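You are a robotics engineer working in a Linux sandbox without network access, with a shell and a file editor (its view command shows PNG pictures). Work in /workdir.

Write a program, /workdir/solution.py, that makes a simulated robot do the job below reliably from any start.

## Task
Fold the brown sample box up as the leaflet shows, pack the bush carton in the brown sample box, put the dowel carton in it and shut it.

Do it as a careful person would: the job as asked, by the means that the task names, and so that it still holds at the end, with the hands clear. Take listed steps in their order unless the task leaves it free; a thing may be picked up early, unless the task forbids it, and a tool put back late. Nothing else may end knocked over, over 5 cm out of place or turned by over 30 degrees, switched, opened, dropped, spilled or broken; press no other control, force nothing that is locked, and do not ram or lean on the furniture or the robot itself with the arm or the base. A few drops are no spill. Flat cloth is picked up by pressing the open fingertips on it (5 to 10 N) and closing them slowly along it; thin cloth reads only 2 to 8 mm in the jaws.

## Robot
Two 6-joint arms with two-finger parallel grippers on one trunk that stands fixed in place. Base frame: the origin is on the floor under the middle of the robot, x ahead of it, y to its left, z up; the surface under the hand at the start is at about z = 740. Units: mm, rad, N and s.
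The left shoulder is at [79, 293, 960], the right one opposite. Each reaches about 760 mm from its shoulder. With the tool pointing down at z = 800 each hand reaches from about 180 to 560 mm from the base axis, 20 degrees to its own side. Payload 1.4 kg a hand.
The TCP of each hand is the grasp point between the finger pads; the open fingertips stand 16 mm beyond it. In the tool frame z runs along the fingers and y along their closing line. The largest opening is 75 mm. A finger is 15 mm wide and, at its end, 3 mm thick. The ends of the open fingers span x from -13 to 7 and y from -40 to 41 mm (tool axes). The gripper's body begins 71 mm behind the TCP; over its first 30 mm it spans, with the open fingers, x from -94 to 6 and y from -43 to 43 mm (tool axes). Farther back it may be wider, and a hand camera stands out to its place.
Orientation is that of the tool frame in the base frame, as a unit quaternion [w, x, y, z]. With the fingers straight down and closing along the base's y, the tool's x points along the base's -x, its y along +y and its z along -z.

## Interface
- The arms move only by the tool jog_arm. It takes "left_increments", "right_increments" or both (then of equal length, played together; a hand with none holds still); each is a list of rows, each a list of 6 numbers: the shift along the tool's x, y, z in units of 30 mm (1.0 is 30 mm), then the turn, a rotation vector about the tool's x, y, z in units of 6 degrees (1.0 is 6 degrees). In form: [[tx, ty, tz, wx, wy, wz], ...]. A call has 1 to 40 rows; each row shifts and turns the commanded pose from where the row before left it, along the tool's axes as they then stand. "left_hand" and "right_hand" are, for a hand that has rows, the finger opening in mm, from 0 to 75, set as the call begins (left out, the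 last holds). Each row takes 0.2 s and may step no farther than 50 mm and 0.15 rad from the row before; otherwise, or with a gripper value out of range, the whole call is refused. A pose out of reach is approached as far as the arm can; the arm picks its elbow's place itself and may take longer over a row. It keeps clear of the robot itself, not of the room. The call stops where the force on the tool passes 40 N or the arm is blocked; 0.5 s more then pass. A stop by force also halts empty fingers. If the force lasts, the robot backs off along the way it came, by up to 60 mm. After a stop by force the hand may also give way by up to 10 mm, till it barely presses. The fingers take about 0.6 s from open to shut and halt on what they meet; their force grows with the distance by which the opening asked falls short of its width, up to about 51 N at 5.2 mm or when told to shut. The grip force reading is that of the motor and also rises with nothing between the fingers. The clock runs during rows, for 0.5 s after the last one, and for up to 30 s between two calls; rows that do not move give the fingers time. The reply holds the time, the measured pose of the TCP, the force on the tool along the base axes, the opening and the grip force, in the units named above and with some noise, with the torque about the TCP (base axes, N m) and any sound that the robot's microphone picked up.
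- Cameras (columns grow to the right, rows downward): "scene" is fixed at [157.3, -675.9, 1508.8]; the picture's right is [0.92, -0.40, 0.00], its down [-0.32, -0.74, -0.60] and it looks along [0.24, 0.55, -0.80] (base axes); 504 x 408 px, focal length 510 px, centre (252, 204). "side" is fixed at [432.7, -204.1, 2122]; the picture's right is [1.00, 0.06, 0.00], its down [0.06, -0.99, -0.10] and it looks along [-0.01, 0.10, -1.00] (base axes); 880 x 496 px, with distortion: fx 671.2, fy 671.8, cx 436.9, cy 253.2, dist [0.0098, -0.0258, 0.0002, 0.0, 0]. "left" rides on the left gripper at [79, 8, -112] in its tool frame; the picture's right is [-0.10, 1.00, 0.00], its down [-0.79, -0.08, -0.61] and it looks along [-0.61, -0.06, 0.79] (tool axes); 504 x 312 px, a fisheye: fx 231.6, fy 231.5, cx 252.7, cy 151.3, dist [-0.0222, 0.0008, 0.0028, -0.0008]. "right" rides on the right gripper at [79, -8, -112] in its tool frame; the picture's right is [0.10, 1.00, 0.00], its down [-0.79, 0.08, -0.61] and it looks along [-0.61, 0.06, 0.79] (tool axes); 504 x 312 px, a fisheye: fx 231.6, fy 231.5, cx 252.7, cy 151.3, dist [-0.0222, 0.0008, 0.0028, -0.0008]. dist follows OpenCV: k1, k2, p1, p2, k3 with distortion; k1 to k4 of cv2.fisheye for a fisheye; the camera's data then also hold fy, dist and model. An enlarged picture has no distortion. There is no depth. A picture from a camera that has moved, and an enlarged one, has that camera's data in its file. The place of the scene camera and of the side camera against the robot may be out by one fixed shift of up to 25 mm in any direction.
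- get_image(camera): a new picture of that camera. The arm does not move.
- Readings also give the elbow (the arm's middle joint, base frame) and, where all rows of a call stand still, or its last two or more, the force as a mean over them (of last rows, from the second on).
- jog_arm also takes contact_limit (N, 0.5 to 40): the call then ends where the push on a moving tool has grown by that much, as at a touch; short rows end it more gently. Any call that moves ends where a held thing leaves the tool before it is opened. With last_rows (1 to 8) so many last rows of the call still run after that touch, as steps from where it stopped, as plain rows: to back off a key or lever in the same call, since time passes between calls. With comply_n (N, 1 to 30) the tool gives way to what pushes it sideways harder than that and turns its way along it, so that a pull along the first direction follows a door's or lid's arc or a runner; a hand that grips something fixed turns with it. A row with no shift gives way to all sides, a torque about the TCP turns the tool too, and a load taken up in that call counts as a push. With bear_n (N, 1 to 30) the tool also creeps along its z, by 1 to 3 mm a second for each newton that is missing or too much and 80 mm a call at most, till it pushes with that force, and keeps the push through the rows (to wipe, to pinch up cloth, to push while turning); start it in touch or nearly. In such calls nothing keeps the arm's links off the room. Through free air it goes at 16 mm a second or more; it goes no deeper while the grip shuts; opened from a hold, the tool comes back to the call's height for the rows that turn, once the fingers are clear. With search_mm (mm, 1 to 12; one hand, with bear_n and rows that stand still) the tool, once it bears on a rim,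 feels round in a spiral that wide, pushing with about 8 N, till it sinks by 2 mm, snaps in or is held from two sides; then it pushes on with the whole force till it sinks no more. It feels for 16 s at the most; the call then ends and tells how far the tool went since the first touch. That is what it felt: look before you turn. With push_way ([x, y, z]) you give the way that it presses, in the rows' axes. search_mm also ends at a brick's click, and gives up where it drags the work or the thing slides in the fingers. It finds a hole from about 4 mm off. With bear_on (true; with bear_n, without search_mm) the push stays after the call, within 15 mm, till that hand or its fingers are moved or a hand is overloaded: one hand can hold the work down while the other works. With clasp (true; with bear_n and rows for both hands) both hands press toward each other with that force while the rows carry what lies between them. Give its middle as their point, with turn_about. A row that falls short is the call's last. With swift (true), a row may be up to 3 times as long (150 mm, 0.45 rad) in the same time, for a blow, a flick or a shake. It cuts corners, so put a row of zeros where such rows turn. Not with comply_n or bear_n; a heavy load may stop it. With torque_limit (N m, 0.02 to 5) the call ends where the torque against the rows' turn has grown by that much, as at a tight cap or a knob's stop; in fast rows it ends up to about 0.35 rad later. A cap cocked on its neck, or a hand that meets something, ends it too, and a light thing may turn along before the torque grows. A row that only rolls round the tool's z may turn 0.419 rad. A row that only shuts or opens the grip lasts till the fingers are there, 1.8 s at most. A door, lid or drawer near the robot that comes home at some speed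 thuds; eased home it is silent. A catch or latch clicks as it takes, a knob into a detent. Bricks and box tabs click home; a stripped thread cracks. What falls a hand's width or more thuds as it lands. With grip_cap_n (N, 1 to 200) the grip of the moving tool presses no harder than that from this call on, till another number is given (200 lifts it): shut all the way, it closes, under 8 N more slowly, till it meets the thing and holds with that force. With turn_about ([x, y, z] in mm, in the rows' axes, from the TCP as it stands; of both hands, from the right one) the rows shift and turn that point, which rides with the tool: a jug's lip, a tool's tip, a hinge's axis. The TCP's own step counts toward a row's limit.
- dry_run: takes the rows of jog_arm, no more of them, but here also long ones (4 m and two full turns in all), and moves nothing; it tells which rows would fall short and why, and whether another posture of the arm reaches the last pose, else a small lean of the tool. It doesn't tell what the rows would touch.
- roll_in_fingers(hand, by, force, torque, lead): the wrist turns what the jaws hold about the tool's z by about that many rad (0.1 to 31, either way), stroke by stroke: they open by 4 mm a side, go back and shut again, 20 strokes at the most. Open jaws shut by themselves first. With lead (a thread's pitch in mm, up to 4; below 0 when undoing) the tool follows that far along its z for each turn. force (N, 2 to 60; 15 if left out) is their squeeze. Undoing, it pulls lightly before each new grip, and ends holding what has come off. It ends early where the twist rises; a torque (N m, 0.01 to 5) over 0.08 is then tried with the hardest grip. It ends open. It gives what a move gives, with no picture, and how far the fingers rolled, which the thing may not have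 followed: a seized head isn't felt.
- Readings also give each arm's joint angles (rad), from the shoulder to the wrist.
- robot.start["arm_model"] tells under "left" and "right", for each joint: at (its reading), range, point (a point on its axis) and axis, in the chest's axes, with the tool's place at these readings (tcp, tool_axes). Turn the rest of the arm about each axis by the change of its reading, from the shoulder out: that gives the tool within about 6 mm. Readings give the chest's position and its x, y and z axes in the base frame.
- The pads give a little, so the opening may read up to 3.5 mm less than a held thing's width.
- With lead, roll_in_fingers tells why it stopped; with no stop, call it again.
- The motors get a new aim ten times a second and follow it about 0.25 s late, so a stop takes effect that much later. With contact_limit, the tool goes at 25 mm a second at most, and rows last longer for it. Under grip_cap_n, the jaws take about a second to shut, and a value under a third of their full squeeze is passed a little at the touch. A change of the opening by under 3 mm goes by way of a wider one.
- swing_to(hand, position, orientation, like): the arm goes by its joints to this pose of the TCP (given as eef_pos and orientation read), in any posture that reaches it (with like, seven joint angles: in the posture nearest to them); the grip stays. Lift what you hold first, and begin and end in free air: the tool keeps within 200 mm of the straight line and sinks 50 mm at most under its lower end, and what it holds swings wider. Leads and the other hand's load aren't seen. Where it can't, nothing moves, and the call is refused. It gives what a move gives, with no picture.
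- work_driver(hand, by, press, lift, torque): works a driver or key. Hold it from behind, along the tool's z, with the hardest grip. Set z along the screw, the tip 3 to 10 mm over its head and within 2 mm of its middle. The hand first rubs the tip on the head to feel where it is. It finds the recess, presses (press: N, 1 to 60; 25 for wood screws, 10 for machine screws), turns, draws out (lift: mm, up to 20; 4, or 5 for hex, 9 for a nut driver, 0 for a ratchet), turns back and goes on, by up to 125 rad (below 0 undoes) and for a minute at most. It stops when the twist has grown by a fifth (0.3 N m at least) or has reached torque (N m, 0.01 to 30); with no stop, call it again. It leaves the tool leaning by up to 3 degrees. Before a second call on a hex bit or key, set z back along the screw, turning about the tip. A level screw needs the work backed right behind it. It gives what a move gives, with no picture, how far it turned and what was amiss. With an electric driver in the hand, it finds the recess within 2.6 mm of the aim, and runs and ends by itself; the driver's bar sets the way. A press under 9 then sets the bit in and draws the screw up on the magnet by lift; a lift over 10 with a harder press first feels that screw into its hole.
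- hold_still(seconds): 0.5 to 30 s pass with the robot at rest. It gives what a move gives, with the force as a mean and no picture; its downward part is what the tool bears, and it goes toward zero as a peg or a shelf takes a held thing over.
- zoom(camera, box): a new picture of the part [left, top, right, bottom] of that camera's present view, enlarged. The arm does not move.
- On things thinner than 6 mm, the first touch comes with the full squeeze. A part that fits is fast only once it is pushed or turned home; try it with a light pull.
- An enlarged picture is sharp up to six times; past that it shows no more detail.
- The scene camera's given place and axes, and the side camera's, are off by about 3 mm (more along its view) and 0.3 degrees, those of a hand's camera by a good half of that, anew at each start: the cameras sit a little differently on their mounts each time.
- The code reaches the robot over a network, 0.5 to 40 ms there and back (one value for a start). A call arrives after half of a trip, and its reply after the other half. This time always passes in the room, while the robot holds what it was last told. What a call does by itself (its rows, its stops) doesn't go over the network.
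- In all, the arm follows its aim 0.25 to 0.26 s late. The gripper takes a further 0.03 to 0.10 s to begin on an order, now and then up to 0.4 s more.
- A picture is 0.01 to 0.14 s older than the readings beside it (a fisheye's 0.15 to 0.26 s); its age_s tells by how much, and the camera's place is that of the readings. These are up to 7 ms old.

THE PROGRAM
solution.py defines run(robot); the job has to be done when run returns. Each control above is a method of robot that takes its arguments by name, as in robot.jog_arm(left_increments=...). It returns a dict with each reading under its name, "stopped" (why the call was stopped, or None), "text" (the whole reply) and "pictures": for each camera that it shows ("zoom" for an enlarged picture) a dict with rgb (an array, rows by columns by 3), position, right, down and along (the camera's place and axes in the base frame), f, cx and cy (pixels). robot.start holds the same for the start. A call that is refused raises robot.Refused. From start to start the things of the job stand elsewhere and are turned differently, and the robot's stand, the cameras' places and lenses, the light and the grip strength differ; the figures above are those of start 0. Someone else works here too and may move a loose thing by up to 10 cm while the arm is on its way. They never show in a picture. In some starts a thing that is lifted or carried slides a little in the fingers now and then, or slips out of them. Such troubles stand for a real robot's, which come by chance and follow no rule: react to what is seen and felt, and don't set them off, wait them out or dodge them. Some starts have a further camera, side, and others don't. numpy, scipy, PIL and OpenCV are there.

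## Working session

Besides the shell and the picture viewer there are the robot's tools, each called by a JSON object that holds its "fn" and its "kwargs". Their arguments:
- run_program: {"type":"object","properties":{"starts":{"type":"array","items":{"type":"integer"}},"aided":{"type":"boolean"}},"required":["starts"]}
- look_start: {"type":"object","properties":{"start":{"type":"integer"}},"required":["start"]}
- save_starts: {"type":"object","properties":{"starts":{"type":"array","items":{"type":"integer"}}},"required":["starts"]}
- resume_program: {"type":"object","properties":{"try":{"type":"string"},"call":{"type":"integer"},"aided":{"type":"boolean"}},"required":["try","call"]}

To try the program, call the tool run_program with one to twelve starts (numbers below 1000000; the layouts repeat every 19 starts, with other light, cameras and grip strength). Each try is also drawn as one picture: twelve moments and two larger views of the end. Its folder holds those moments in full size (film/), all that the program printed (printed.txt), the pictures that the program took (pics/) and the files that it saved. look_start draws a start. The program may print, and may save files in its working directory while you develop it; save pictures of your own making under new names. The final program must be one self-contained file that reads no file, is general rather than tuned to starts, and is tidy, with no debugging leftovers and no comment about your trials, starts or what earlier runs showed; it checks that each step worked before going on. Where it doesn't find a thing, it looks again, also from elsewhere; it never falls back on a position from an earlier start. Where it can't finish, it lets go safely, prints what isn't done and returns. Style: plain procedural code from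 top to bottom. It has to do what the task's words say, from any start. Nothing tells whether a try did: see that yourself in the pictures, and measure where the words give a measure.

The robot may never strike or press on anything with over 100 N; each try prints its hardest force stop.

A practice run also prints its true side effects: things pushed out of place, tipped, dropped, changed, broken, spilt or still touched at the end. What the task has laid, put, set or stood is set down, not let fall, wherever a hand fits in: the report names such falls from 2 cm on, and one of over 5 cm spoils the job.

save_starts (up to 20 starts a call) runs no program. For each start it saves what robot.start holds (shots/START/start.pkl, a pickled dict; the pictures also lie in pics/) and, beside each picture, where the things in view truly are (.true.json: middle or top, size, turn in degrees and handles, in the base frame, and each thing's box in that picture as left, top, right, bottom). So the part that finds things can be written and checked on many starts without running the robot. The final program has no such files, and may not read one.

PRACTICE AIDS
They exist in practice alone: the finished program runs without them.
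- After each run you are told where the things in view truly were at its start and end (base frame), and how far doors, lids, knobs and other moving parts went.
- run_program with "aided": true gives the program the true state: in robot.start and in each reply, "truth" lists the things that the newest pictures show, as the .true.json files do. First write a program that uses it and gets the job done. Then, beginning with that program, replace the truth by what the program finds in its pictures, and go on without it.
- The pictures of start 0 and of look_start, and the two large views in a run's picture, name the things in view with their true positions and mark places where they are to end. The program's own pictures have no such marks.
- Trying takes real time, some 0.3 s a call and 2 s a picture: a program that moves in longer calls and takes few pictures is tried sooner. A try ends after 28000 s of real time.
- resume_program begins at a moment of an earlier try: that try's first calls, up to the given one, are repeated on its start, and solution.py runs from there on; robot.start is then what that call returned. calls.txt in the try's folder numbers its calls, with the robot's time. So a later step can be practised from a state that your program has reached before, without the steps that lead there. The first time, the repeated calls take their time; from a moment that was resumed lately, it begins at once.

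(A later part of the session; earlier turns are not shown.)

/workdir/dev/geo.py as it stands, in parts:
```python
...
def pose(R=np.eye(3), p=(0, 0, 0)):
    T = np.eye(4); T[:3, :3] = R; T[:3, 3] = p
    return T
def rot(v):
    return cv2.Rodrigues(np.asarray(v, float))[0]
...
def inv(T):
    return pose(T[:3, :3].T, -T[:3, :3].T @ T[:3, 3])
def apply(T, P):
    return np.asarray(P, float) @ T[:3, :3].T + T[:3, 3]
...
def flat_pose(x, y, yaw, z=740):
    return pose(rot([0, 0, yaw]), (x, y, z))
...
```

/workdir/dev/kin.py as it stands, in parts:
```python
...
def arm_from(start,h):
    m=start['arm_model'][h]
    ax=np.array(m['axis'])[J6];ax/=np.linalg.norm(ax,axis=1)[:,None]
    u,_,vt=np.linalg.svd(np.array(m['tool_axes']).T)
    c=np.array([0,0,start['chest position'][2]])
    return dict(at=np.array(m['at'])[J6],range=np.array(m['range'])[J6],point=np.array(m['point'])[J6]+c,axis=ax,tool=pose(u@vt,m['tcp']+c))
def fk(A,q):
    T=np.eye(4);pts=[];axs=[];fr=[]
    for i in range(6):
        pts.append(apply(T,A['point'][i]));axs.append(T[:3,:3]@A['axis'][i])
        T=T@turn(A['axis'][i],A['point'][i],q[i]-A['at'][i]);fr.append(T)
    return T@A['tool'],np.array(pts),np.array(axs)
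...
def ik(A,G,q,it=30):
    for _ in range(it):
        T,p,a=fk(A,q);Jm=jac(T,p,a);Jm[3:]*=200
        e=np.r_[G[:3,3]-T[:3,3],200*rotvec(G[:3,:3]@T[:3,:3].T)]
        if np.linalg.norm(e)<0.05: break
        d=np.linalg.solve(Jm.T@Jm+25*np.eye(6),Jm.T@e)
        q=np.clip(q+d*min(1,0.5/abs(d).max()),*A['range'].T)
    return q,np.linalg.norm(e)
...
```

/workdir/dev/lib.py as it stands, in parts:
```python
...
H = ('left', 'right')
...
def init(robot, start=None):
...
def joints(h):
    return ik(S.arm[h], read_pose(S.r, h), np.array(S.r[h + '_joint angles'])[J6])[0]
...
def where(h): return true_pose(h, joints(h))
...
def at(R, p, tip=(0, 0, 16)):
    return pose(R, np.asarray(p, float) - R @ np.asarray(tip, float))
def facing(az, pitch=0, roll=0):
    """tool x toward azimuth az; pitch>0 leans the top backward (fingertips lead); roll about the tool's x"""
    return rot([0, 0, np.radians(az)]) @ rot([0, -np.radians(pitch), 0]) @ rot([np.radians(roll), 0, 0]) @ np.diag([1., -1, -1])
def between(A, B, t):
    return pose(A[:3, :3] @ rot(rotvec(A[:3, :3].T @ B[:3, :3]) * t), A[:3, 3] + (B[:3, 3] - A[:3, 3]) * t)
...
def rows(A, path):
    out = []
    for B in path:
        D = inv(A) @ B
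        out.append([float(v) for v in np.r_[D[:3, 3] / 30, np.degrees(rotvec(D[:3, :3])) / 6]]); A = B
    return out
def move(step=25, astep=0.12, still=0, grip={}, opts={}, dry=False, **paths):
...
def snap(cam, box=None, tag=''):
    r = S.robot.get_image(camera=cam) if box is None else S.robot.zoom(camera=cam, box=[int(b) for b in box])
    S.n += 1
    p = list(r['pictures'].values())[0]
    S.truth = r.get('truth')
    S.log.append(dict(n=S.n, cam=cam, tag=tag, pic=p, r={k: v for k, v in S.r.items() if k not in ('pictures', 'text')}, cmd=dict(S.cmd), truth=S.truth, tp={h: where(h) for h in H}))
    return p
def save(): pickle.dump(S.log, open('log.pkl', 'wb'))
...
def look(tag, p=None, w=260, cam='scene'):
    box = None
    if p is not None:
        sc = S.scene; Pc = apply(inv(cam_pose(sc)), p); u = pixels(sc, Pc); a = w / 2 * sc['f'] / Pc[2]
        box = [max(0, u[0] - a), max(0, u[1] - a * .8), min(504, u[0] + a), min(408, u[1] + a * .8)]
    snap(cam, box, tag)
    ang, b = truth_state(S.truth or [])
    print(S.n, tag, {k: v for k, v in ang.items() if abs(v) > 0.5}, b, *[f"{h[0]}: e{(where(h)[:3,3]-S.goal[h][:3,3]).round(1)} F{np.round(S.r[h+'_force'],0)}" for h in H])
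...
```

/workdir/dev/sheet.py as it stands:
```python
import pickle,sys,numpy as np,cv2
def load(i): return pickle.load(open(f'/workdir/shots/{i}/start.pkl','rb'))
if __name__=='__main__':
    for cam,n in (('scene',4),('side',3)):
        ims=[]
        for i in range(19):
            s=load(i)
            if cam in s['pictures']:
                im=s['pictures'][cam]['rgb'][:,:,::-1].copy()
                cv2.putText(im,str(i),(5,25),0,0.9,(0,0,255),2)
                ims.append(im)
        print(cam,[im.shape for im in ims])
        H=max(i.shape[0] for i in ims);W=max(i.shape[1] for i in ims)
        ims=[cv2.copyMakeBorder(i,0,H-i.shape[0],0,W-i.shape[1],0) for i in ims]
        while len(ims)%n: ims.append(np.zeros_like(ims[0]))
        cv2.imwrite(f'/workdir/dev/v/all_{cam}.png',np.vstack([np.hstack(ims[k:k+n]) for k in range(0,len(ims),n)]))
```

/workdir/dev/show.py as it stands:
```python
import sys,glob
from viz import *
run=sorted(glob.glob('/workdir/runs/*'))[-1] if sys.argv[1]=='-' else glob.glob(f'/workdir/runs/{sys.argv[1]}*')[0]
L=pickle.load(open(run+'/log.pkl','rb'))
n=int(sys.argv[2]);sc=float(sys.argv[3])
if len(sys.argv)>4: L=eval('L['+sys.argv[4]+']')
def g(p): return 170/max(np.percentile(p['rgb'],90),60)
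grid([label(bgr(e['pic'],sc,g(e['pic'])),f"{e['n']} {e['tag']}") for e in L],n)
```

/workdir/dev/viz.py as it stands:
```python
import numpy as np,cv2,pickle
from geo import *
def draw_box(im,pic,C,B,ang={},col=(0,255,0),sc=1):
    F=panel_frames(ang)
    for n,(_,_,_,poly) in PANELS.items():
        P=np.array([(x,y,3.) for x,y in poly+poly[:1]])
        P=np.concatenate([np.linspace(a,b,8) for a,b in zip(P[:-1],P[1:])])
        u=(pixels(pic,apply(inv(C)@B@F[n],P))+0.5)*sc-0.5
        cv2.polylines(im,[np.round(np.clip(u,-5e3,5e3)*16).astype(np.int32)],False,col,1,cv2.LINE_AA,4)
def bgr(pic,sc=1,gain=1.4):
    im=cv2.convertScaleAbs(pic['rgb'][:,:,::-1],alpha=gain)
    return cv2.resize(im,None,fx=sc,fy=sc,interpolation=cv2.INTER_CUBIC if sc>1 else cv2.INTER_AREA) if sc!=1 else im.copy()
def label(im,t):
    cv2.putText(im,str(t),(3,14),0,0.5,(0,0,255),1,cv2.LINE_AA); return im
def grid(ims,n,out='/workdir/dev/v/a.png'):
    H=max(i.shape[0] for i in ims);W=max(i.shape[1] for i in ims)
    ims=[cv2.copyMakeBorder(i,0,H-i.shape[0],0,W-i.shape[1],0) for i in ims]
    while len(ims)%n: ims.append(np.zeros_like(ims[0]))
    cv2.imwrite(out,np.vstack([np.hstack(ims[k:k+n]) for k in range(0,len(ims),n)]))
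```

```bash
cd /workdir/dev; cat > coll.py <<'E'
import pickle,re,collections
from lib import *
from sheet import load
D=pickle.load(open('../runs/009_start0/dry.pkl','rb'));st=load(0);A={h:arm_from(st,h) for h in ('left','right')}
q0={'left':ik(A['left'],pose(facing(150,-15),(330,190,830)),A['left']['at'])[0],'right':ik(A['right'],pose(facing(-150,-15),(330,-190,830)),A['right']['at'])[0]}
def parts(h,q):
    T,p,a=fk(A[h],q)
    L=lambda *v:apply(T,v)
    return dict(fore=(p[2],p[3]),wrist=(p[3],p[4]),motor=(L(-44.7,0,-170),L(-44.7,0,-90)),finger=(L(0,0,-60),L(0,0,16)),fb=(L(-85,0,-70),L(0,0,-70)),cam=(L(-44,0,-125),L(79,0,-112)))
def sd(a,b):
    s=np.linspace(0,1,25)[:,None]
    return np.linalg.norm((a[0]+s*(a[1]-a[0]))[:,None]-(b[0]+s*(b[1]-b[0]))[None],axis=2).min()
R=[];body=[]
for P,Q,t in D:
    m={a[0]:a for a in re.findall(r'(left|right) hand would fall short: [^(]*\(row (\d+): ([^;]*); short by ([\d.]+)',t)}
    for h,o in (H,H[::-1]):
        hit=h in m;r=int(m[h][1]) if hit else 40
        if hit and 'body' in m[h][2]:
            T,p,a=fk(A[h],Q[h][r-1]);body.append((r,m[h][3],apply(T,[79,0,-112]).round(),p[3].round(),Q[h][r-1].round(2)));continue
        if r<7: continue
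        a,b=parts(h,Q[h][r-1]),parts(o,q0[o])
        R.append((hit,{(i,j):sd(a[i],b[j]) for i in a for j in b}))
for hit,d in [r for r in R if r[0]][:25]:
    k=sorted(d,key=d.get);print([(i,j,int(d[i,j])) for i,j in k[:4]])
mn=collections.defaultdict(lambda:1e9)
for hit,d in R:
    for k,v in d.items(): mn[tuple(sorted(k))]=min(mn[tuple(sorted(k))],v)
print({k:int(v) for k,v in mn.items()})
for b in body[:14]: print(*b)
E
python3 coll.py
```

```text
[('fb', 'finger', 204), ('fb', 'fb', 210), ('fb', 'motor', 217), ('fb', 'cam', 232)]
[('fb', 'fb', 180), ('motor', 'fb', 195), ('wrist', 'wrist', 200), ('wrist', 'fb', 200)]
[('fb', 'fb', 170), ('fb', 'motor', 193), ('fb', 'finger', 197), ('wrist', 'fb', 198)]
[('fb', 'fb', 171), ('wrist', 'fb', 191), ('fb', 'motor', 193), ('fb', 'finger', 199)]
[('wrist', 'fb', 195), ('motor', 'fb', 201), ('cam', 'fb', 201), ('fb', 'fb', 205)]
[('fb', 'fb', 172), ('fb', 'motor', 198), ('motor', 'fb', 204), ('fb', 'cam', 211)]
[('fb', 'fb', 162), ('fb', 'motor', 178), ('fb', 'finger', 182), ('wrist', 'fb', 189)]
[('fb', 'fb', 193), ('fb', 'motor', 195), ('fb', 'cam', 201), ('fb', 'finger', 204)]
[('fb', 'finger', 280), ('fb', 'fb', 280), ('fb', 'motor', 285), ('fb', 'cam', 297)]
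[('fb', 'fb', 209), ('fb', 'motor', 226), ('fb', 'finger', 231), ('fb', 'cam', 241)]
[('fb', 'fb', 167), ('fb', 'finger', 178), ('fb', 'motor', 179), ('wrist', 'fb', 186)]
[('fb', 'fb', 159), ('fb', 'motor', 164), ('fb', 'finger', 166), ('fb', 'cam', 176)]
[('fb', 'fb', 202), ('fb', 'motor', 218), ('fb', 'cam', 228), ('fb', 'finger', 234)]
[('fb', 'finger', 124), ('fb', 'fb', 124), ('fb', 'motor', 134), ('fb', 'cam', 138)]
[('cam', 'fb', 187), ('cam', 'motor', 198), ('fb', 'fb', 198), ('wrist', 'fb', 200)]
[('finger', 'finger', 213), ('finger', 'fb', 227), ('finger', 'motor', 245), ('cam', 'fb', 259)]
[('finger', 'finger', 171), ('cam', 'motor', 183), ('cam', 'cam', 183), ('cam', 'fb', 189)]
[('finger', 'finger', 192), ('finger', 'fb', 203), ('fb', 'fb', 204), ('motor', 'fb', 211)]
[('fb', 'finger', 213), ('wrist', 'motor', 216), ('wrist', 'fb', 216), ('wrist', 'cam', 219)]
[('cam', 'fb', 217), ('cam', 'finger', 219), ('cam', 'motor', 221), ('cam', 'cam', 229)]
[('fb', 'fb', 155), ('wrist', 'fb', 160), ('fb', 'motor', 171), ('fb', 'finger', 173)]
[('fb', 'fb', 229), ('finger', 'fb', 230), ('motor', 'fb', 231), ('cam', 'fb', 234)]
[('wrist', 'fb', 160), ('wrist', 'wrist', 179), ('wrist', 'motor', 179), ('wrist', 'cam', 182)]
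[('fb', 'fb', 183), ('fb', 'motor', 184), ('fb', 'finger', 185), ('fb', 'cam', 187)]
[('fb', 'fb', 156), ('fb', 'finger', 159), ('fb', 'motor', 163), ('wrist', 'fb', 179)]
{('fore', 'fore'): 135, ('fore', 'wrist'): 113, ('fore', 'motor'): 129, ('finger', 'fore'): 184, ('fb', 'fore'): 151, ('cam', 'fore'): 135, ('wrist', 'wrist'): 83, ('motor', 'wrist'): 82, ('finger', 'wrist'): 115, ('fb', 'wrist'): 77, ('cam', 'wrist'): 88, ('motor', 'motor'): 105, ('finger', 'motor'): 124, ('fb', 'motor'): 79, ('cam', 'motor'): 88, ('finger', 'finger'): 144, ('fb', 'finger'): 82, ('cam', 'finger'): 93, ('fb', 'fb'): 64, ('cam', 'fb'): 88, ('cam', 'cam'): 98}
4 18.0 [162. 132. 855.] [ 218.  167. 1025.] [ 0.7   0.12  2.6  -0.07  1.72  0.63]
5 4.0 [294. 199. 897.] [ 196.  133. 1035.] [ 0.89  0.1   2.55  0.32  1.49 -1.46]
5 10.0 [293. 195. 881.] [138. 207. 984.] [ 0.87  0.08  2.98 -0.8   1.38 -1.49]
5 16.0 [ 184. -120.  828.] [ 190. -221.  981.] [ 0.55  0.19  2.86 -0.69  1.71  0.93]
5 24.0 [ 155. -189.  859.] [ 232. -207. 1005.] [ 0.5   0.17  2.67 -0.2   0.79  0.15]
4 11.0 [175. 245. 848.] [ 234.  256. 1013.] [ 0.25  0.08  2.72 -0.13  1.01 -0.04]
5 19.0 [172. 203. 844.] [258. 164. 994.] [0.6  0.34 2.49 0.1  1.53 0.12]
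5 13.0 [179. 193. 807.] [161. 185. 982.] [ 0.85  0.19  2.86 -0.71  1.88 -0.03]
3 4.0 [ 187. -172.  846.] [ 234. -211. 1013.] [ 0.47  0.13  2.66 -0.21  1.57  0.47]
5 7.0 [161. 244. 865.] [ 186.  159. 1016.] [ 0.84  0.09  2.68  0.08  1.74 -0.24]
36 5.0 [291.  96. 874.] [156.  81. 967.] [ 1.16  0.45  2.51 -0.52  1.82 -1.33]
5 19.0 [ 201. -192.  875.] [ 108. -128.  965.] [ 1.3   0.35  2.76 -0.57  2.28 -0.87]
5 27.0 [ 267. -160.  905.] [ 157. -100. 1019.] [ 1.12  0.19  2.54  0.15  1.74 -1.27]
4 15.0 [281. 204. 869.] [ 187.  138. 1010.] [ 0.91  0.18  2.62  0.1   1.49 -1.34]
```

```bash
cd /workdir/dev; python3 - <<'E'
import pickle,re,collections,numpy as np
D=pickle.load(open('../runs/009_start0/dry.pkl','rb'))
print(collections.Counter(re.sub(r'[\d.]+(, \d+)*','N',t) for P,Q,t in D).most_common(12))
print(sorted(int(re.search(r'\(row (\d+)',t)[1]) for P,Q,t in D if 'other arm' in t))
S,R,body=pickle.load(open('coll.pkl','rb'))
for hit in (0,1):
    print(hit,sorted(int(min(v for k,v in d.items() if k!=('finger','finger'))) for h,d in R if h==hit))
for P,Q,t in [d for d in D if 'other arm' in d[2]][:36]:
    r=int(re.search(r'\(row (\d+)',t)[1]);print(t[:5],r,re.search(r'short by ([\d.]+)',t)[1],P['left'][r-1][:3,3].round(),P['right'][r-1][:3,3].round(),end=' | ')
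E
```

```text
[('every row is in reach', 185), ('left hand would fall short: row N (row N: the arm would meet the other arm; short by N mm and N rad; another posture of the arm reaches the last pose)', 25), ("right hand would fall short: row N (row N: the arm would meet the robot's body; short by N mm and N rad; another posture of the arm reaches the last pose)", 17), ("left hand would fall short: row N (row N: the arm would meet the robot's body; short by N mm and N rad; another posture of the arm reaches the last pose)", 14), ('right hand would fall short: row N (row N: the arm would meet the other arm; short by N mm and N rad; another posture of the arm reaches the last pose)', 10), ("right hand would fall short: row N (row N: the arm would meet the robot's body; short by N mm and N rad; no clear posture reaches the last pose from here; it does with the tool turned by [-NN, -N] rad about the base axes)", 3), ("left hand would fall short: row N (row N: the arm would meet the robot's body; short by N mm and N rad; no clear posture reaches the last pose from here; it does with the tool turned by [NNN] rad about the base axes)", 1), ('left hand would fall short: row N (row N: the arm would meet the other arm; short by N mm and N rad; no clear posture reaches the last pose from here; it does with the tool turned by [N, -NN] rad about the base axes)', 1), ("left hand would fall short: row N (row N: the arm would meet the other arm; short by N mm and N rad; another posture of the arm reaches the last pose)\nright hand would fall short: row N (row N: the arm would meet the robot's body; short by N mm and N rad; another posture of the arm reaches the last pose)", 1), ("right hand would fall short: row N (row N: the arm would meet the robot's body; short by N mm and N rad; no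 clear posture reaches the last pose from here; it does with the tool turned by [N, -NN] rad about the base axes)", 1), ("left hand would fall short: row N (row N: the arm would meet the robot's body; short by N mm and N rad; no clear posture reaches the last pose from here; it does with the tool turned by [-NN, -N] rad about the base axes)", 1), ("left hand would fall short: row N (row N: the arm would meet the robot's body; short by N mm and N rad; no clear posture reaches the last pose from here; it does with the tool turned by [NN, -N] rad about the base axes)", 1)]
[17, 19, 20, 21, 21, 23, 23, 26, 26, 27, 27, 28, 29, 29, 29, 30, 30, 30, 31, 31, 31, 32, 34, 34, 34, 35, 35, 36, 36, 36, 37, 38, 38, 38, 38, 39, 40]
0 [0, 1, 1, 1, 1, 1, 1, 1, 1, 2, 2, 2, 2, 2, 2, 2, 2, 3, 3, 3, 3, 3, 3, 4, 4, 4, 5, 5, 5, 5, 5, 5, 6, 6, 6, 6, 6, 6, 6, 7, 7, 7, 7, 7, 7, 8, 8, 8, 8, 9, 9, 9, 9, 9, 9, 10, 10, 10, 11, 11, 11, 11, 12, 12, 12, 12, 12, 13, 13, 13, 13, 13, 13, 14, 14, 14, 14, 14, 14, 14, 15, 16, 16, 16, 16, 16, 16, 16, 18, 18, 19, 19, 19, 20, 20, 21, 22, 22, 22, 23, 23, 23, 23, 24, 24, 24, 25, 25, 27, 28, 28, 29, 30, 31, 32, 32, 32, 33, 33, 34, 35, 36, 36, 36, 37, 38, 38, 38, 39, 39, 39, 40, 40, 40, 41, 42, 42, 43, 43, 44, 45, 45, 46, 46, 46, 47, 47, 48, 49, 49, 49, 49, 50, 51, 51, 52, 53, 53, 54, 54, 54, 54, 55, 56, 57, 58, 58, 61, 62, 63, 63, 64, 64, 64, 64, 65, 67, 67, 68, 68, 69, 69, 69, 69, 69]
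1 [8, 10, 16, 25, 29, 29, 31, 31, 33, 34, 35, 37, 38, 38, 40, 41, 42, 43, 45, 46, 48, 49, 50, 55, 58, 60, 61, 63, 64, 69, 69, 81, 81, 85, 89, 95]
left  29 3.0 [295.  70. 767.] [265. -12. 777.] | left  36 3.0 [358.  27. 810.] [363.  -4. 804.] | left  23 3.0 [420.  62. 790.] [347. -52. 808.] | left  27 3.0 [374.  81. 791.] [373. -22. 787.] | left  26 4.0 [386.  30. 782.] [344. -73. 775.] | right 21 3.0 [297. 104. 827.] [348. -37. 803.] | left  31 3.0 [296.  38. 781.] [268. -28. 782.] | right 31 4.0 [308.  11. 817.] [274. -52. 820.] | left  17 3.0 [319. 123. 802.] [252. -49. 800.] | right 20 4.0 [333.  60. 798.] [318. -99. 779.] | right 23 3.0 [315.  71. 793.] [387. -45. 802.] | left  38 4.0 [302.  35. 806.] [310.  21. 806.] | left  26 4.0 [304.  79. 806.] [352. -21. 823.] | left  34 4.0 [314. -16. 829.] [327. -62. 823.] | left  32 3.0 [373.  35. 806.] [386. -27. 813.] | left  40 3.0 [336.  38. 804.] [336.  38. 804.] | left  39 4.0 [296. -13. 829.] [301. -20. 829.] | right 36 4.0 [320.  19. 804.] [337.  -8. 800.] | right 29 3.0 [289.  50. 784.] [326. -29. 771.] | left  30 4.0 [317.  47. 778.] [322. -32. 786.] | left  19 3.0 [331.  64. 798.] [ 315. -100.  829.] | right 27 4.0 [365.  40. 835.] [385. -60. 816.] | left  37 3.0 [293.   6. 793.] [293. -18. 795.] | left  30 3.0 [288.   3. 821.] [296. -77. 819.] | left  30 3.0 [293.  30. 782.] [341. -34. 790.] | right 38 4.0 [304. -20. 807.] [300. -35. 809.] | left  38 3.0 [325. -20. 814.] [317. -33. 813.] | right 34 3.0 [370.  12. 830.] [394. -30. 827.] | left  35 4.0 [377.  24. 782.] [352.  -8. 778.] | left  28 3.0 [317.  66. 799.] [344. -25. 814.] | left  29 4.0 [311.  75. 780.] [265.  -0. 779.] | right 34 4.0 [387.  34. 828.] [397. -12. 819.] | left  36 3.0 [345.  15. 795.] [361. -12. 793.] | left  21 4.0 [396.  73. 765.] [343.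 -68. 786.] | left  38 4.0 [318.  44. 795.] [311.  30. 797.] | left  35 3.0 [297.  42. 801.] [291.   3. 802.] | 
```

```bash
cd /workdir; cat > solution.py <<'E'
import sys; sys.path.insert(0,'/workdir/dev')
from lib import *
import re
def run(robot):
    init(robot)
    rng=np.random.default_rng(0)
    out=[]
    def rnd(h,p):
        s=1 if h=='left' else -1
        az=np.radians(s*rng.uniform(60,170));t=np.radians(rng.uniform(0,55))
        return pose(rot(np.array([-np.sin(az),np.cos(az),0])*t)@facing(s*135+rng.uniform(-110,110)),p)
    move(left=pose(facing(150,-15),(330,300,860)),grip={'left':0})
    for R in (facing(-135,0),facing(-135,-40),facing(-45,0,-30),facing(135,0,30),facing(180,0,0)):
      move(right=pose(R,(350,-20,830)),grip={'right':0},still=2)
      n=len(out);qr=joints('right')
      while len(out)<n+60:
        h='left'
        c=np.array([350,-20,830])+rng.uniform(-30,30,3)
        d=np.array([rng.uniform(-.8,.8),1,rng.uniform(-.2,.2)]);d/=np.linalg.norm(d)
        G=rnd(h,c+d*300)
        P=[between(S.cmd[h],G,k/3) for k in range(1,4)]+[pose(G[:3,:3],c+d*(300-8.3*k)) for k in range(1,38)]
        q=S.q[h];Q=[];ok=True
        for T in P:
            q,e=ik(S.arm[h],T,q);Q.append(q)
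            if e>.5: ok=False;break
        if not ok: continue
        t=robot.dry_run(left_increments=rows(S.cmd[h],P))['text']
        out.append((qr,Q,t))
    pickle.dump(out,open('dry.pkl','wb'))
E
cat > dev/coll.py <<'E'
import pickle,re,collections,glob
from lib import *
from sheet import load
D=pickle.load(open(sorted(glob.glob('../runs/*/dry.pkl'))[-1],'rb'));st=load(0);A={h:arm_from(st,h) for h in ('left','right')}
def parts(h,q):
    T,p,a=fk(A[h],q)
    L=lambda *v:apply(T,v)
    return dict(fore=(p[2],p[3]),wrist=(p[3],p[4]),motor=(L(-44.7,0,-170),L(-44.7,0,-90)),finger=(L(0,0,-60),L(0,0,16)),fb=(L(-85,0,-70),L(0,0,-70)),cam=(L(-44,0,-125),L(79,0,-112)))
def sd(a,b):
    s=np.linspace(0,1,25)[:,None]
    return np.linalg.norm((a[0]+s*(a[1]-a[0]))[:,None]-(b[0]+s*(b[1]-b[0]))[None],axis=2).min()
R=[];SS=[]
for qr,Q,t in D:
    m=re.findall(r'\(row (\d+): ([^;]*); short by ([\d.]+)',t)
    hit=bool(m);r=int(m[0][0]) if hit else 40
    if hit and 'body' in m[0][1] or r<5: continue
    q=Q[r-1]+(Q[r-2]-Q[r-1])*float(m[0][2])/8.3 if hit else Q[-1]
    a,b=parts('left',q),parts('right',qr)
    R.append((hit,r,m[0][2] if hit else 0,{(i,j):sd(a[i],b[j]) for i in a for j in b}));SS.append((hit,q,qr))
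pickle.dump(SS,open('coll.pkl','wb'))
print(len(R),sum(r[0] for r in R))
for hit,r,s,d in R[::6]:
    k=sorted(d,key=d.get);print(hit,r,s,[(i,j,int(d[i,j])) for i,j in k[:3]])
mn=collections.defaultdict(lambda:1e9)
for hit,r,s,d in R:
    for k,v in d.items(): mn[tuple(sorted(k))]=min(mn[tuple(sorted(k))],v)
print({k:int(v) for k,v in mn.items()})
E
```

```text
(no output)
```

{"fn": "run_program", "kwargs": {"starts": [0]}}

```text
start 0: the program crashed; ended at 14 s after 124 calls; force stops 0; side effects: none; picture: runs/010_start0/film.png
truly, at the start (base frame, mm): brown sample box middle [389.0, -144.0, 741.0], turned -175.0 degrees; bush carton middle [468.0, 199.0, 748.0], turned 18.0 degrees; brown sample box inside top [389.0, -146.0, 743.0], turned -175.0 degrees; dowel carton middle [366.0, 298.0, 748.0], turned -1.0 degrees; brown sample box inner wall middle [376.0, 21.0, 741.0], turned to -0.0 degrees (shut 90.0, open 0.0); brown sample box wall top middle [378.0, -10.0, 741.0], turned to -0.0 degrees (shut 90.0, open 0.0); brown sample box right side middle [270.0, -154.0, 741.0], turned to -0.0 degrees (shut 90.0, open 0.0); brown sample box right front ear middle [262.0, -52.0, 741.0], turned to -0.0 degrees (shut 90.0, open 0.0); brown sample box front wall middle [381.0, -40.0, 741.0], turned to -0.0 degrees (shut 90.0, open 0.0); brown sample box right back ear middle [279.0, -256.0, 741.0], turned to 0.0 degrees (shut 90.0, open 0.0); brown sample box left front ear middle [499.0, -32.0, 741.0], turned to -0.0 degrees (shut 90.0, open 0.0); brown sample box back wall middle [398.0, -248.0, 741.0], turned to -0.0 degrees (shut 90.0, open 0.0); brown sample box left side middle [508.0, -135.0, 741.0], turned to -0.0 degrees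 (shut 90.0, open 0.0); brown sample box right lid wing middle [298.0, -359.0, 741.0], turned to 0.0 degrees (shut 90.0, open 0.0); brown sample box lid middle [406.0, -347.0, 741.0], turned to 0.0 degrees (shut 90.0, open 0.0); brown sample box left back ear middle [516.0, -237.0, 741.0], turned to 0.0 degrees (shut 90.0, open 0.0)
truly, at the end (base frame, mm): brown sample box middle [389.0, -144.0, 741.0], turned -175.0 degrees; bush carton middle [468.0, 199.0, 748.0], turned 18.0 degrees; brown sample box inside top [389.0, -146.0, 743.0], turned -175.0 degrees; dowel carton middle [366.0, 298.0, 748.0], turned -1.0 degrees; brown sample box front wall middle [381.0, -40.0, 741.0], turned to -0.0 degrees (shut 90.0, open 0.0); brown sample box wall top middle [378.0, -10.0, 741.0], turned to -0.0 degrees (shut 90.0, open 0.0); brown sample box inner wall middle [376.0, 21.0, 741.0], turned to -0.0 degrees (shut 90.0, open 0.0); brown sample box right front ear middle [262.0, -52.0, 741.0], turned to -0.0 degrees (shut 90.0, open 0.0); brown sample box left front ear middle [499.0, -32.0, 741.0], turned to -0.0 degrees (shut 90.0, open 0.0); brown sample box right side middle [270.0, -154.0, 741.0], turned to -0.0 degrees (shut 90.0, open 0.0); brown sample box left side middle [508.0, -135.0, 741.0], turned to -0.0 degrees (shut 90.0, open 0.0); brown sample box back wall middle [398.0, -248.0, 741.0], turned to -0.0 degrees (shut 90.0, open 0.0); brown sample box right back ear middle [279.0, -256.0, 741.0], turned to 0.0 degrees (shut 90.0, open 0.0); brown sample box left back ear middle [516.0, -237.0, 741.0], turned to 0.0 degrees (shut 90.0, open 0.0); brown sample box lid middle [406.0, -347.0, 741.0], turned to 0.0 degrees (shut 90.0, open 0.0); box leaflet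 middle [678.0, -158.0, 873.0], turned -88.0 degrees
truly, parts that move: brown sample box inner wall turns from 90 (shut) to 0 (open) degrees: -0 at the start, -0 to -0 on the way, -0 at the end; brown sample box wall top turns from 90 (shut) to 0 (open) degrees: -0 at the start, -0 to -0 on the way, -0 at the end; brown sample box right side turns from 90 (shut) to 0 (open) degrees: -0 at the start, -0 to -0 on the way, -0 at the end; brown sample box right front ear turns from 90 (shut) to 0 (open) degrees: -0 at the start, -0 to -0 on the way, -0 at the end; brown sample box front wall turns from 90 (shut) to 0 (open) degrees: -0 at the start, -0 to -0 on the way, -0 at the end; brown sample box right back ear turns from 90 (shut) to 0 (open) degrees: 0 at the start, 0 to 0 on the way, 0 at the end; brown sample box left front ear turns from 90 (shut) to 0 (open) degrees: -0 at the start, -0 to -0 on the way, -0 at the end; brown sample box back wall turns from 90 (shut) to 0 (open) degrees: -0 at the start, -0 to -0 on the way, -0 at the end
UNREACHABLE right [350. -20. 830.] [ 0.82  1.09  0.84  1.54  1.45 -1.36] 21.5
UNREACHABLE right [350. -20. 830.] [ 0.84  1.19  0.65  1.54  1.49 -1.43] 70.2
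UNREACHABLE right [350. -20. 830.] [ 0.86  1.36  0.3   1.54  1.53 -1.51] 119.2
UNREACHABLE right [350. -20. 830.] [ 0.86  1.15  0.64  1.54  1.53 -1.51] 171.3
UNREACHABLE right [350. -20. 830.] [ 0.86  1.36  0.3   1.54  1.53 -1.51] 119.2
Traceback (most recent call last):
  File "solution.py", line 14, in run
    move(right=pose(R,(350,-20,830)),grip={'right':0},still=2)
    ~~~~^^^^^^^^^^^^^^^^^^^^^^^^^^^^^^^^^^^^^^^^^^^^^^^^^^^^^^
  File "/workdir/dev/lib.py", line 72, in move
    S.r = S.robot.jog_arm(**a, **opts); S.n += 1
          ~~~~~~~~~~~~~~~^^^^^^^^^^^^^
Refused: row 16 steps farther than a row can; nothing moved
```

```bash
cd /workdir/dev; python3 coll.py
```

```text
Traceback (most recent call last):
  File "/workdir/dev/coll.py", line 17, in <module>
    q=Q[r-1]+(Q[r-2]-Q[r-1])*float(m[0][2])/8.3 if hit else Q[-1]
      ~^^^^^
KeyError: 28
```

```bash
cd /workdir; python3 - <<'E'
s=open('solution.py').read()
s=s.replace("for R in (facing(-135,0),facing(-135,-40),facing(-45,0,-30),facing(135,0,30),facing(180,0,0)):","def lean(az,t): az=np.radians(az);return rot(np.array([-np.sin(az),np.cos(az),0])*np.radians(t))\n    for R in (facing(-135,0),facing(-135,-40),lean(-110,30)@facing(-45),lean(-110,30)@facing(-135),lean(-110,30)@facing(135)):")
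s=s.replace("(350,-20,830)","(330,-40,820)").replace("[350,-20,830]","[330,-40,820]")
open('solution.py','w').write(s)
E
```

```text
(no output)
```

{"fn": "run_program", "kwargs": {"starts": [0]}}

```text
start 0: the program ran to its end; ended at 35 s after 306 calls; force stops 0; side effects: none; picture: runs/011_start0/film.png
truly, at the start (base frame, mm): brown sample box middle [389.0, -144.0, 741.0], turned -175.0 degrees; bush carton middle [468.0, 199.0, 748.0], turned 18.0 degrees; brown sample box inside top [389.0, -146.0, 743.0], turned -175.0 degrees; dowel carton middle [366.0, 298.0, 748.0], turned -1.0 degrees; brown sample box inner wall middle [376.0, 21.0, 741.0], turned to -0.0 degrees (shut 90.0, open 0.0); brown sample box wall top middle [378.0, -10.0, 741.0], turned to -0.0 degrees (shut 90.0, open 0.0); brown sample box right side middle [270.0, -154.0, 741.0], turned to -0.0 degrees (shut 90.0, open 0.0); brown sample box right front ear middle [262.0, -52.0, 741.0], turned to -0.0 degrees (shut 90.0, open 0.0); brown sample box front wall middle [381.0, -40.0, 741.0], turned to -0.0 degrees (shut 90.0, open 0.0); brown sample box right back ear middle [279.0, -256.0, 741.0], turned to 0.0 degrees (shut 90.0, open 0.0); brown sample box left front ear middle [499.0, -32.0, 741.0], turned to -0.0 degrees (shut 90.0, open 0.0); brown sample box back wall middle [398.0, -248.0, 741.0], turned to -0.0 degrees (shut 90.0, open 0.0); brown sample box left side middle [508.0, -135.0, 741.0], turned to -0.0 degrees (shut 90.0, open 0.0); brown sample box right lid wing middle [298.0, -359.0, 741.0], turned to 0.0 degrees (shut 90.0, open 0.0); brown sample box lid middle [406.0, -347.0, 741.0], turned to 0.0 degrees (shut 90.0, open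 0.0); brown sample box left back ear middle [516.0, -237.0, 741.0], turned to 0.0 degrees (shut 90.0, open 0.0)
truly, at the end (base frame, mm): brown sample box middle [389.0, -144.0, 741.0], turned -175.0 degrees; bush carton middle [468.0, 199.0, 748.0], turned 18.0 degrees; brown sample box inside top [389.0, -146.0, 743.0], turned -175.0 degrees; dowel carton middle [366.0, 298.0, 748.0], turned -1.0 degrees; brown sample box front wall middle [381.0, -40.0, 741.0], turned to -0.0 degrees (shut 90.0, open 0.0); brown sample box wall top middle [378.0, -10.0, 741.0], turned to -0.0 degrees (shut 90.0, open 0.0); brown sample box right front ear middle [262.0, -52.0, 741.0], turned to -0.0 degrees (shut 90.0, open 0.0); brown sample box inner wall middle [376.0, 21.0, 741.0], turned to -0.0 degrees (shut 90.0, open 0.0); brown sample box right side middle [270.0, -154.0, 741.0], turned to -0.0 degrees (shut 90.0, open 0.0); brown sample box left front ear middle [499.0, -32.0, 741.0], turned to -0.0 degrees (shut 90.0, open 0.0); brown sample box left side middle [508.0, -135.0, 741.0], turned to -0.0 degrees (shut 90.0, open 0.0); brown sample box back wall middle [398.0, -248.0, 741.0], turned to -0.0 degrees (shut 90.0, open 0.0); brown sample box right back ear middle [279.0, -256.0, 741.0], turned to 0.0 degrees (shut 90.0, open 0.0); brown sample box left back ear middle [516.0, -237.0, 741.0], turned to 0.0 degrees (shut 90.0, open 0.0); brown sample box lid middle [406.0, -347.0, 741.0], turned to 0.0 degrees (shut 90.0, open 0.0); brown sample box right lid wing middle [298.0, -359.0, 741.0], turned to 0.0 degrees (shut 90.0, open 0.0)
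truly, parts that move: brown sample box inner wall turns from 90 (shut) to 0 (open) degrees: -0 at the start, -0 to -0 on the way, -0 at the end; brown sample box wall top turns from 90 (shut) to 0 (open) degrees: -0 at the start, -0 to -0 on the way, -0 at the end; brown sample box right side turns from 90 (shut) to 0 (open) degrees: -0 at the start, -0 to -0 on the way, -0 at the end; brown sample box right front ear turns from 90 (shut) to 0 (open) degrees: -0 at the start, -0 to -0 on the way, -0 at the end; brown sample box front wall turns from 90 (shut) to 0 (open) degrees: -0 at the start, -0 to -0 on the way, -0 at the end; brown sample box right back ear turns from 90 (shut) to 0 (open) degrees: 0 at the start, 0 to 0 on the way, 0 at the end; brown sample box left front ear turns from 90 (shut) to 0 (open) degrees: -0 at the start, -0 to -0 on the way, -0 at the end; brown sample box back wall turns from 90 (shut) to 0 (open) degrees: -0 at the start, -0 to -0 on the way, -0 at the end
```

```bash
cd /workdir/dev; python3 coll.py
```

```text
238 164
True 31 8.0 [('fb', 'fb', 65), ('motor', 'fb', 66), ('finger', 'finger', 73)]
False 40 0 [('finger', 'finger', 16), ('finger', 'fb', 53), ('fb', 'fb', 84)]
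True 18 6.0 [('fb', 'fb', 93), ('finger', 'fb', 95), ('motor', 'fb', 99)]
False 40 0 [('finger', 'finger', 23), ('fb', 'fb', 32), ('fb', 'cam', 33)]
True 24 6.0 [('wrist', 'wrist', 96), ('wrist', 'motor', 113), ('fb', 'fb', 116)]
True 38 8.0 [('fb', 'fb', 39), ('finger', 'finger', 40), ('motor', 'fb', 61)]
True 20 5.0 [('finger', 'fb', 80), ('fb', 'fb', 92), ('motor', 'fb', 106)]
True 14 10.0 [('fb', 'fb', 95), ('wrist', 'wrist', 96), ('motor', 'fb', 105)]
True 14 6.0 [('fb', 'fb', 84), ('fb', 'motor', 98), ('wrist', 'wrist', 104)]
True 34 4.0 [('finger', 'finger', 21), ('fb', 'fb', 35), ('cam', 'motor', 35)]
False 40 0 [('finger', 'finger', 6), ('fb', 'fb', 30), ('cam', 'fb', 31)]
True 29 3.0 [('cam', 'motor', 32), ('cam', 'cam', 34), ('cam', 'fb', 36)]
True 37 9.0 [('motor', 'fb', 19), ('cam', 'fb', 25), ('finger', 'finger', 27)]
False 40 0 [('finger', 'finger', 16), ('fb', 'cam', 22), ('fb', 'motor', 24)]
True 29 3.0 [('fb', 'fb', 68), ('fb', 'motor', 70), ('fb', 'finger', 77)]
True 40 6.0 [('cam', 'fb', 7), ('finger', 'finger', 14), ('cam', 'motor', 22)]
True 30 8.0 [('fb', 'fb', 43), ('fb', 'motor', 51), ('motor', 'fb', 65)]
True 36 8.0 [('finger', 'finger', 21), ('fb', 'fb', 62), ('fb', 'finger', 62)]
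False 40 0 [('finger', 'finger', 24), ('cam', 'fb', 68), ('fb', 'fb', 71)]
True 35 4.0 [('finger', 'finger', 41), ('fb', 'finger', 58), ('fb', 'cam', 58)]
False 40 0 [('cam', 'fb', 17), ('finger', 'finger', 17), ('fb', 'finger', 40)]
True 37 7.0 [('cam', 'motor', 35), ('cam', 'cam', 37), ('finger', 'finger', 46)]
True 27 7.0 [('fb', 'fb', 37), ('fb', 'motor', 69), ('motor', 'fb', 80)]
True 30 3.0 [('fb', 'finger', 44), ('fb', 'fb', 55), ('fb', 'motor', 74)]
False 40 0 [('finger', 'finger', 12), ('fb', 'fb', 58), ('finger', 'fb', 62)]
True 30 4.0 [('fb', 'motor', 58), ('fb', 'fb', 59), ('fb', 'cam', 60)]
True 30 10.0 [('fb', 'fb', 40), ('fb', 'finger', 52), ('motor', 'fb', 56)]
True 32 9.0 [('cam', 'fb', 50), ('fb', 'fb', 56), ('cam', 'finger', 58)]
True 23 3.0 [('fb', 'fb', 58), ('fb', 'motor', 71), ('fb', 'finger', 81)]
True 31 3.0 [('finger', 'finger', 45), ('motor', 'fb', 79), ('fb', 'finger', 79)]
True 35 9.0 [('fb', 'fb', 20), ('motor', 'fb', 43), ('fb', 'motor', 49)]
True 36 3.0 [('fb', 'fb', 33), ('finger', 'fb', 40), ('cam', 'fb', 40)]
True 32 3.0 [('fb', 'finger', 27), ('fb', 'fb', 33), ('finger', 'finger', 67)]
True 39 8.0 [('finger', 'finger', 18), ('fb', 'finger', 48), ('motor', 'finger', 62)]
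True 31 8.0 [('finger', 'finger', 54), ('fb', 'finger', 81), ('cam', 'cam', 86)]
False 40 0 [('cam', 'cam', 2), ('finger', 'finger', 5), ('finger', 'fb', 18)]
True 31 10.0 [('fb', 'finger', 3), ('fb', 'fb', 12), ('finger', 'finger', 41)]
False 40 0 [('finger', 'finger', 28), ('cam', 'cam', 30), ('finger', 'fb', 54)]
True 38 5.0 [('finger', 'finger', 28), ('cam', 'cam', 47), ('finger', 'fb', 63)]
True 37 10.0 [('finger', 'finger', 12), ('fb', 'fb', 22), ('fb', 'finger', 25)]
{('fore', 'fore'): 102, ('fore', 'wrist'): 90, ('fore', 'motor'): 118, ('finger', 'fore'): 170, ('fb', 'fore'): 100, ('cam', 'fore'): 93, ('wrist', 'wrist'): 88, ('motor', 'wrist'): 82, ('finger', 'wrist'): 101, ('fb', 'wrist'): 49, ('cam', 'wrist'): 46, ('motor', 'motor'): 53, ('finger', 'motor'): 25, ('fb', 'motor'): 14, ('cam', 'motor'): 16, ('finger', 'finger'): 1, ('fb', 'finger'): 3, ('cam', 'finger'): 35, ('fb', 'fb'): 1, ('cam', 'fb'): 2, ('cam', 'cam'): 2}
```

```bash
cd /workdir
cat > solution.py <<'E'
import sys; sys.path.insert(0,'/workdir/dev')
from lib import *
def run(robot):
  try:
    init(robot)
    S.cal=pickle.load(open('/workdir/dev/cal_0.pkl','rb'));S.goal={h:where(h) for h in H}
    B=flat_pose(*np.load('/workdir/dev/true_poses.npy')[0])
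    def P(R,p,tip=(0,0,16)): return B@at(R,p,tip)
    def rep(t,h,tip=(0,0,16)): print(t,(inv(B)@where(h)@[*tip,1])[:3].round(1),S.r.get(h+'_mean force'))
    snap('scene',tag='full')
    for R,g in ((facing(156,0,-45),40),(facing(-114,-45,0),40)):
        move(right=pose(R,(330,-270,830)),grip={'right':g},still=2)
        look('prof',apply(where('right'),[-20,0,-50]),260)
        look('prof',apply(where('right'),[0,0,-10]),120)
    RL=facing(-65,-40)
    RR=facing(90,0,20)
    tip=(0,37.5,16);y=45
    move(right=P(RR,(156,y,70),tip),grip={'right':75})
    move(left=P(RL,(-50,-60,60)),grip={'left':0})
    move(left=P(RL,(-50,-60,5)),step=10)
    move(left=P(RL,(-50,-60,-25)),step=5,still=2);rep('hold','left')
    for z in (12,4,2,0,-2):
        move(right=P(RR,(154,y,z),tip),step=15,still=2);rep(z,'right',tip)
    c=apply(B,[120,y,20])
    for x in (147,144,141,138):
        move(right=P(RR,(x,y,-1),tip),step=3,still=2);rep(x,'right',tip)
    look('push',c,180)
    def arc(a,r=47): 
        a=np.radians(a);return P(RR,(91.5+r*np.cos(a),y,55*np.sin(a)-1),tip)
    for a in (5,10,20,30,45):
        move(right=arc(a),step=3,still=2);rep(a,'right',tip)
        look(f'a{a}',c,180)
    move(right=P(RR,(160,y,40),tip),step=5,still=2)
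    look('rel',c)
    snap('right')
  finally: save()
E
```

```text
(no output)
```

{"fn": "run_program", "kwargs": {"starts": [0], "aided": true}}

```text
start 0: the program ran to its end; ended at 39 s after 34 calls; force stops 0; side effects: sample box is still touched; picture: runs/012_start0/film.png
truly, at the start (base frame, mm): brown sample box middle [389.0, -144.0, 741.0], turned -175.0 degrees; bush carton middle [468.0, 199.0, 748.0], turned 18.0 degrees; brown sample box inside top [389.0, -146.0, 743.0], turned -175.0 degrees; dowel carton middle [366.0, 298.0, 748.0], turned -1.0 degrees; brown sample box inner wall middle [376.0, 21.0, 741.0], turned to -0.0 degrees (shut 90.0, open 0.0); brown sample box wall top middle [378.0, -10.0, 741.0], turned to -0.0 degrees (shut 90.0, open 0.0); brown sample box right side middle [270.0, -154.0, 741.0], turned to -0.0 degrees (shut 90.0, open 0.0); brown sample box right front ear middle [262.0, -52.0, 741.0], turned to -0.0 degrees (shut 90.0, open 0.0); brown sample box front wall middle [381.0, -40.0, 741.0], turned to -0.0 degrees (shut 90.0, open 0.0); brown sample box right back ear middle [279.0, -256.0, 741.0], turned to 0.0 degrees (shut 90.0, open 0.0); brown sample box left front ear middle [499.0, -32.0, 741.0], turned to -0.0 degrees (shut 90.0, open 0.0); brown sample box back wall middle [398.0, -248.0, 741.0], turned to -0.0 degrees (shut 90.0, open 0.0); brown sample box left side middle [508.0, -135.0, 741.0], turned to -0.0 degrees (shut 90.0, open 0.0); brown sample box right lid wing middle [298.0, -359.0, 741.0], turned to 0.0 degrees (shut 90.0, open 0.0); brown sample box lid middle [406.0, -347.0, 741.0], turned to 0.0 degrees (shut 90.0, open 0.0); brown sample box left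 back ear middle [516.0, -237.0, 741.0], turned to 0.0 degrees (shut 90.0, open 0.0)
truly, at the end (base frame, mm): brown sample box middle [396.0, -153.0, 741.0], turned -177.0 degrees; bush carton middle [468.0, 199.0, 748.0], turned 18.0 degrees; brown sample box inside top [396.0, -154.0, 743.0], turned -177.0 degrees; dowel carton middle [366.0, 298.0, 748.0], turned -1.0 degrees; brown sample box front wall middle [390.0, -48.0, 741.0], turned to 0.0 degrees (shut 90.0, open 0.0); brown sample box right side middle [277.0, -159.0, 742.0], turned to 0.0 degrees (shut 90.0, open 0.0); brown sample box left front ear middle [509.0, -43.0, 742.0], turned to 0.0 degrees (shut 90.0, open 0.0); brown sample box wall top middle [388.0, -18.0, 742.0], turned to -0.0 degrees (shut 90.0, open 0.0); brown sample box right back ear middle [283.0, -262.0, 742.0], turned to 0.0 degrees (shut 90.0, open 0.0); brown sample box left side middle [515.0, -146.0, 742.0], turned to 0.0 degrees (shut 90.0, open 0.0); brown sample box inner wall middle [387.0, 13.0, 742.0], turned to -0.0 degrees (shut 90.0, open 0.0); brown sample box right front ear middle [271.0, -57.0, 742.0], turned to 0.0 degrees (shut 90.0, open 0.0); brown sample box back wall middle [402.0, -257.0, 742.0], turned to 0.0 degrees (shut 90.0, open 0.0); brown sample box right lid wing middle [300.0, -365.0, 742.0], turned to 0.0 degrees (shut 90.0, open 0.0); brown sample box left back ear middle [521.0, -248.0, 742.0], turned to 0.0 degrees (shut 90.0, open 0.0); brown sample box lid middle [408.0, -356.0, 742.0], turned to -0.0 degrees (shut 90.0, open 0.0)
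truly, parts that move: brown sample box inner wall turns from 90 (shut) to 0 (open) degrees: -0 at the start, -0 to -0 on the way, -0 at the end; brown sample box wall top turns from 90 (shut) to 0 (open) degrees: -0 at the start, -0 to -0 on the way, -0 at the end; brown sample box right side turns from 90 (shut) to 0 (open) degrees: -0 at the start, -0 to -0 on the way, 0 at the end; brown sample box right front ear turns from 90 (shut) to 0 (open) degrees: -0 at the start, -0 to -0 on the way, 0 at the end; brown sample box front wall turns from 90 (shut) to 0 (open) degrees: -0 at the start, -0 to -0 on the way, 0 at the end; brown sample box right back ear turns from 90 (shut) to 0 (open) degrees: 0 at the start, 0 to 0 on the way, 0 at the end; brown sample box left front ear turns from 90 (shut) to 0 (open) degrees: -0 at the start, -0 to -0 on the way, 0 at the end; brown sample box back wall turns from 90 (shut) to 0 (open) degrees: -0 at the start, -0 to -0 on the way, 0 at the end
3 prof {} [389.0, -144.0, 741.0, -175.0, 0] l: e[-0.   0.2 -0. ] F[-0. -0. -0.] r: e[-2.  -0.4 -0. ] F[-2.  1.  1.]
4 prof {} [389.0, -144.0, 741.0, -175.0, 0] l: e[-0.   0.2 -0. ] F[-0. -0. -0.] r: e[-2.  -0.4 -0. ] F[-2.  1.  1.]
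6 prof {} [389.0, -144.0, 741.0, -175.0, 0] l: e[-0.   0.2 -0. ] F[-1.  0.  1.] r: e[-0.   0.4  0.2] F[ 1.  0. -1.]
7 prof {} [389.0, -144.0, 741.0, -175.0, 0] l: e[-0.   0.2 -0. ] F[-1.  0.  1.] r: e[-0.   0.4  0.2] F[ 1.  0. -1.]
hold [-61.  -47.9   3. ] [-3.36, 2.76, 6.91]
12 [152.7  43.9  12.9] [-0.77, 0.69, 1.13]
4 [153.7  44.9   5. ] [-0.53, 1.07, 1.24]
2 [153.5  44.5   3.5] [-0.8, -0.21, 2.88]
0 [153.5  44.6   3.3] [-1.44, 0.29, 6.78]
-2 [153.7  44.4   3.1] [-3.14, -1.08, 12.52]
147 [152.9  45.2   2.8] [-7.05, -0.09, 12.6]
144 [152.8  45.4   2.8] [-8.01, -0.19, 16.12]
141 [152.7  45.8   2.9] [-7.65, 0.02, 13.67]
138 [152.6  46.    2.8] [-7.65, 0.87, 13.67]
21 push {} [396.0, -152.0, 741.0, -177.0, 0] l: e[ 11.6 -10.9  27.2] F[-3.  2.  8.] r: e[-13.1  -2.    2.3] F[-8.  0. 13.]
5 [152.4  45.9   3. ] [-5.51, 1.78, 5.88]
23 a5 {} [396.0, -152.0, 741.0, -177.0, 0] l: e[ 11.6 -10.9  27.2] F[-4.  3.  8.] r: e[-12.6  -1.9  -2.4] F[-6.  2.  7.]
10 [144.3  44.2   6.4] [-0.52, 1.41, -1.75]
25 a10 {} [396.0, -152.0, 741.0, -177.0, 0] l: e[ 11.6 -11.   27.2] F[-3.  2.  7.] r: e[-5.8  0.1 -3. ] F[ 0.  2. -2.]
20 [138.7  43.1  16.2] [-0.29, 0.22, -2.07]
27 a20 {} [396.0, -152.0, 741.0, -177.0, 0] l: e[ 11.7 -11.1  27.2] F[-3.  4.  8.] r: e[-2.8  1.5 -2. ] F[ 0. -1. -1.]
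30 [135.5  44.   24.6] [-0.3, 0.46, -2.22]
29 a30 {} [396.0, -153.0, 741.0, -177.0, 0] l: e[ 11.7 -11.1  27.3] F[-3.  3.  7.] r: e[-3.   0.6 -2.2] F[-0.  0. -2.]
45 [127.   44.3  36.4] [-0.19, 0.4, -2.17]
31 a45 {} [396.0, -153.0, 741.0, -177.0, 0] l: e[ 11.7 -11.2  27.3] F[-3.  3.  7.] r: e[-2.   0.4 -1.8] F[ 0.  0. -1.]
33 rel {} [396.0, -153.0, 741.0, -177.0, 0] l: e[ 11.7 -11.2  27.3] F[-3.  3.  7.] r: e[ 0.8  2.3 -0.2] F[ 2.  1. -0.]
```

```bash
cd /workdir/dev; python3 show.py - 4 0.9 1:
```

```text
(no output)
```

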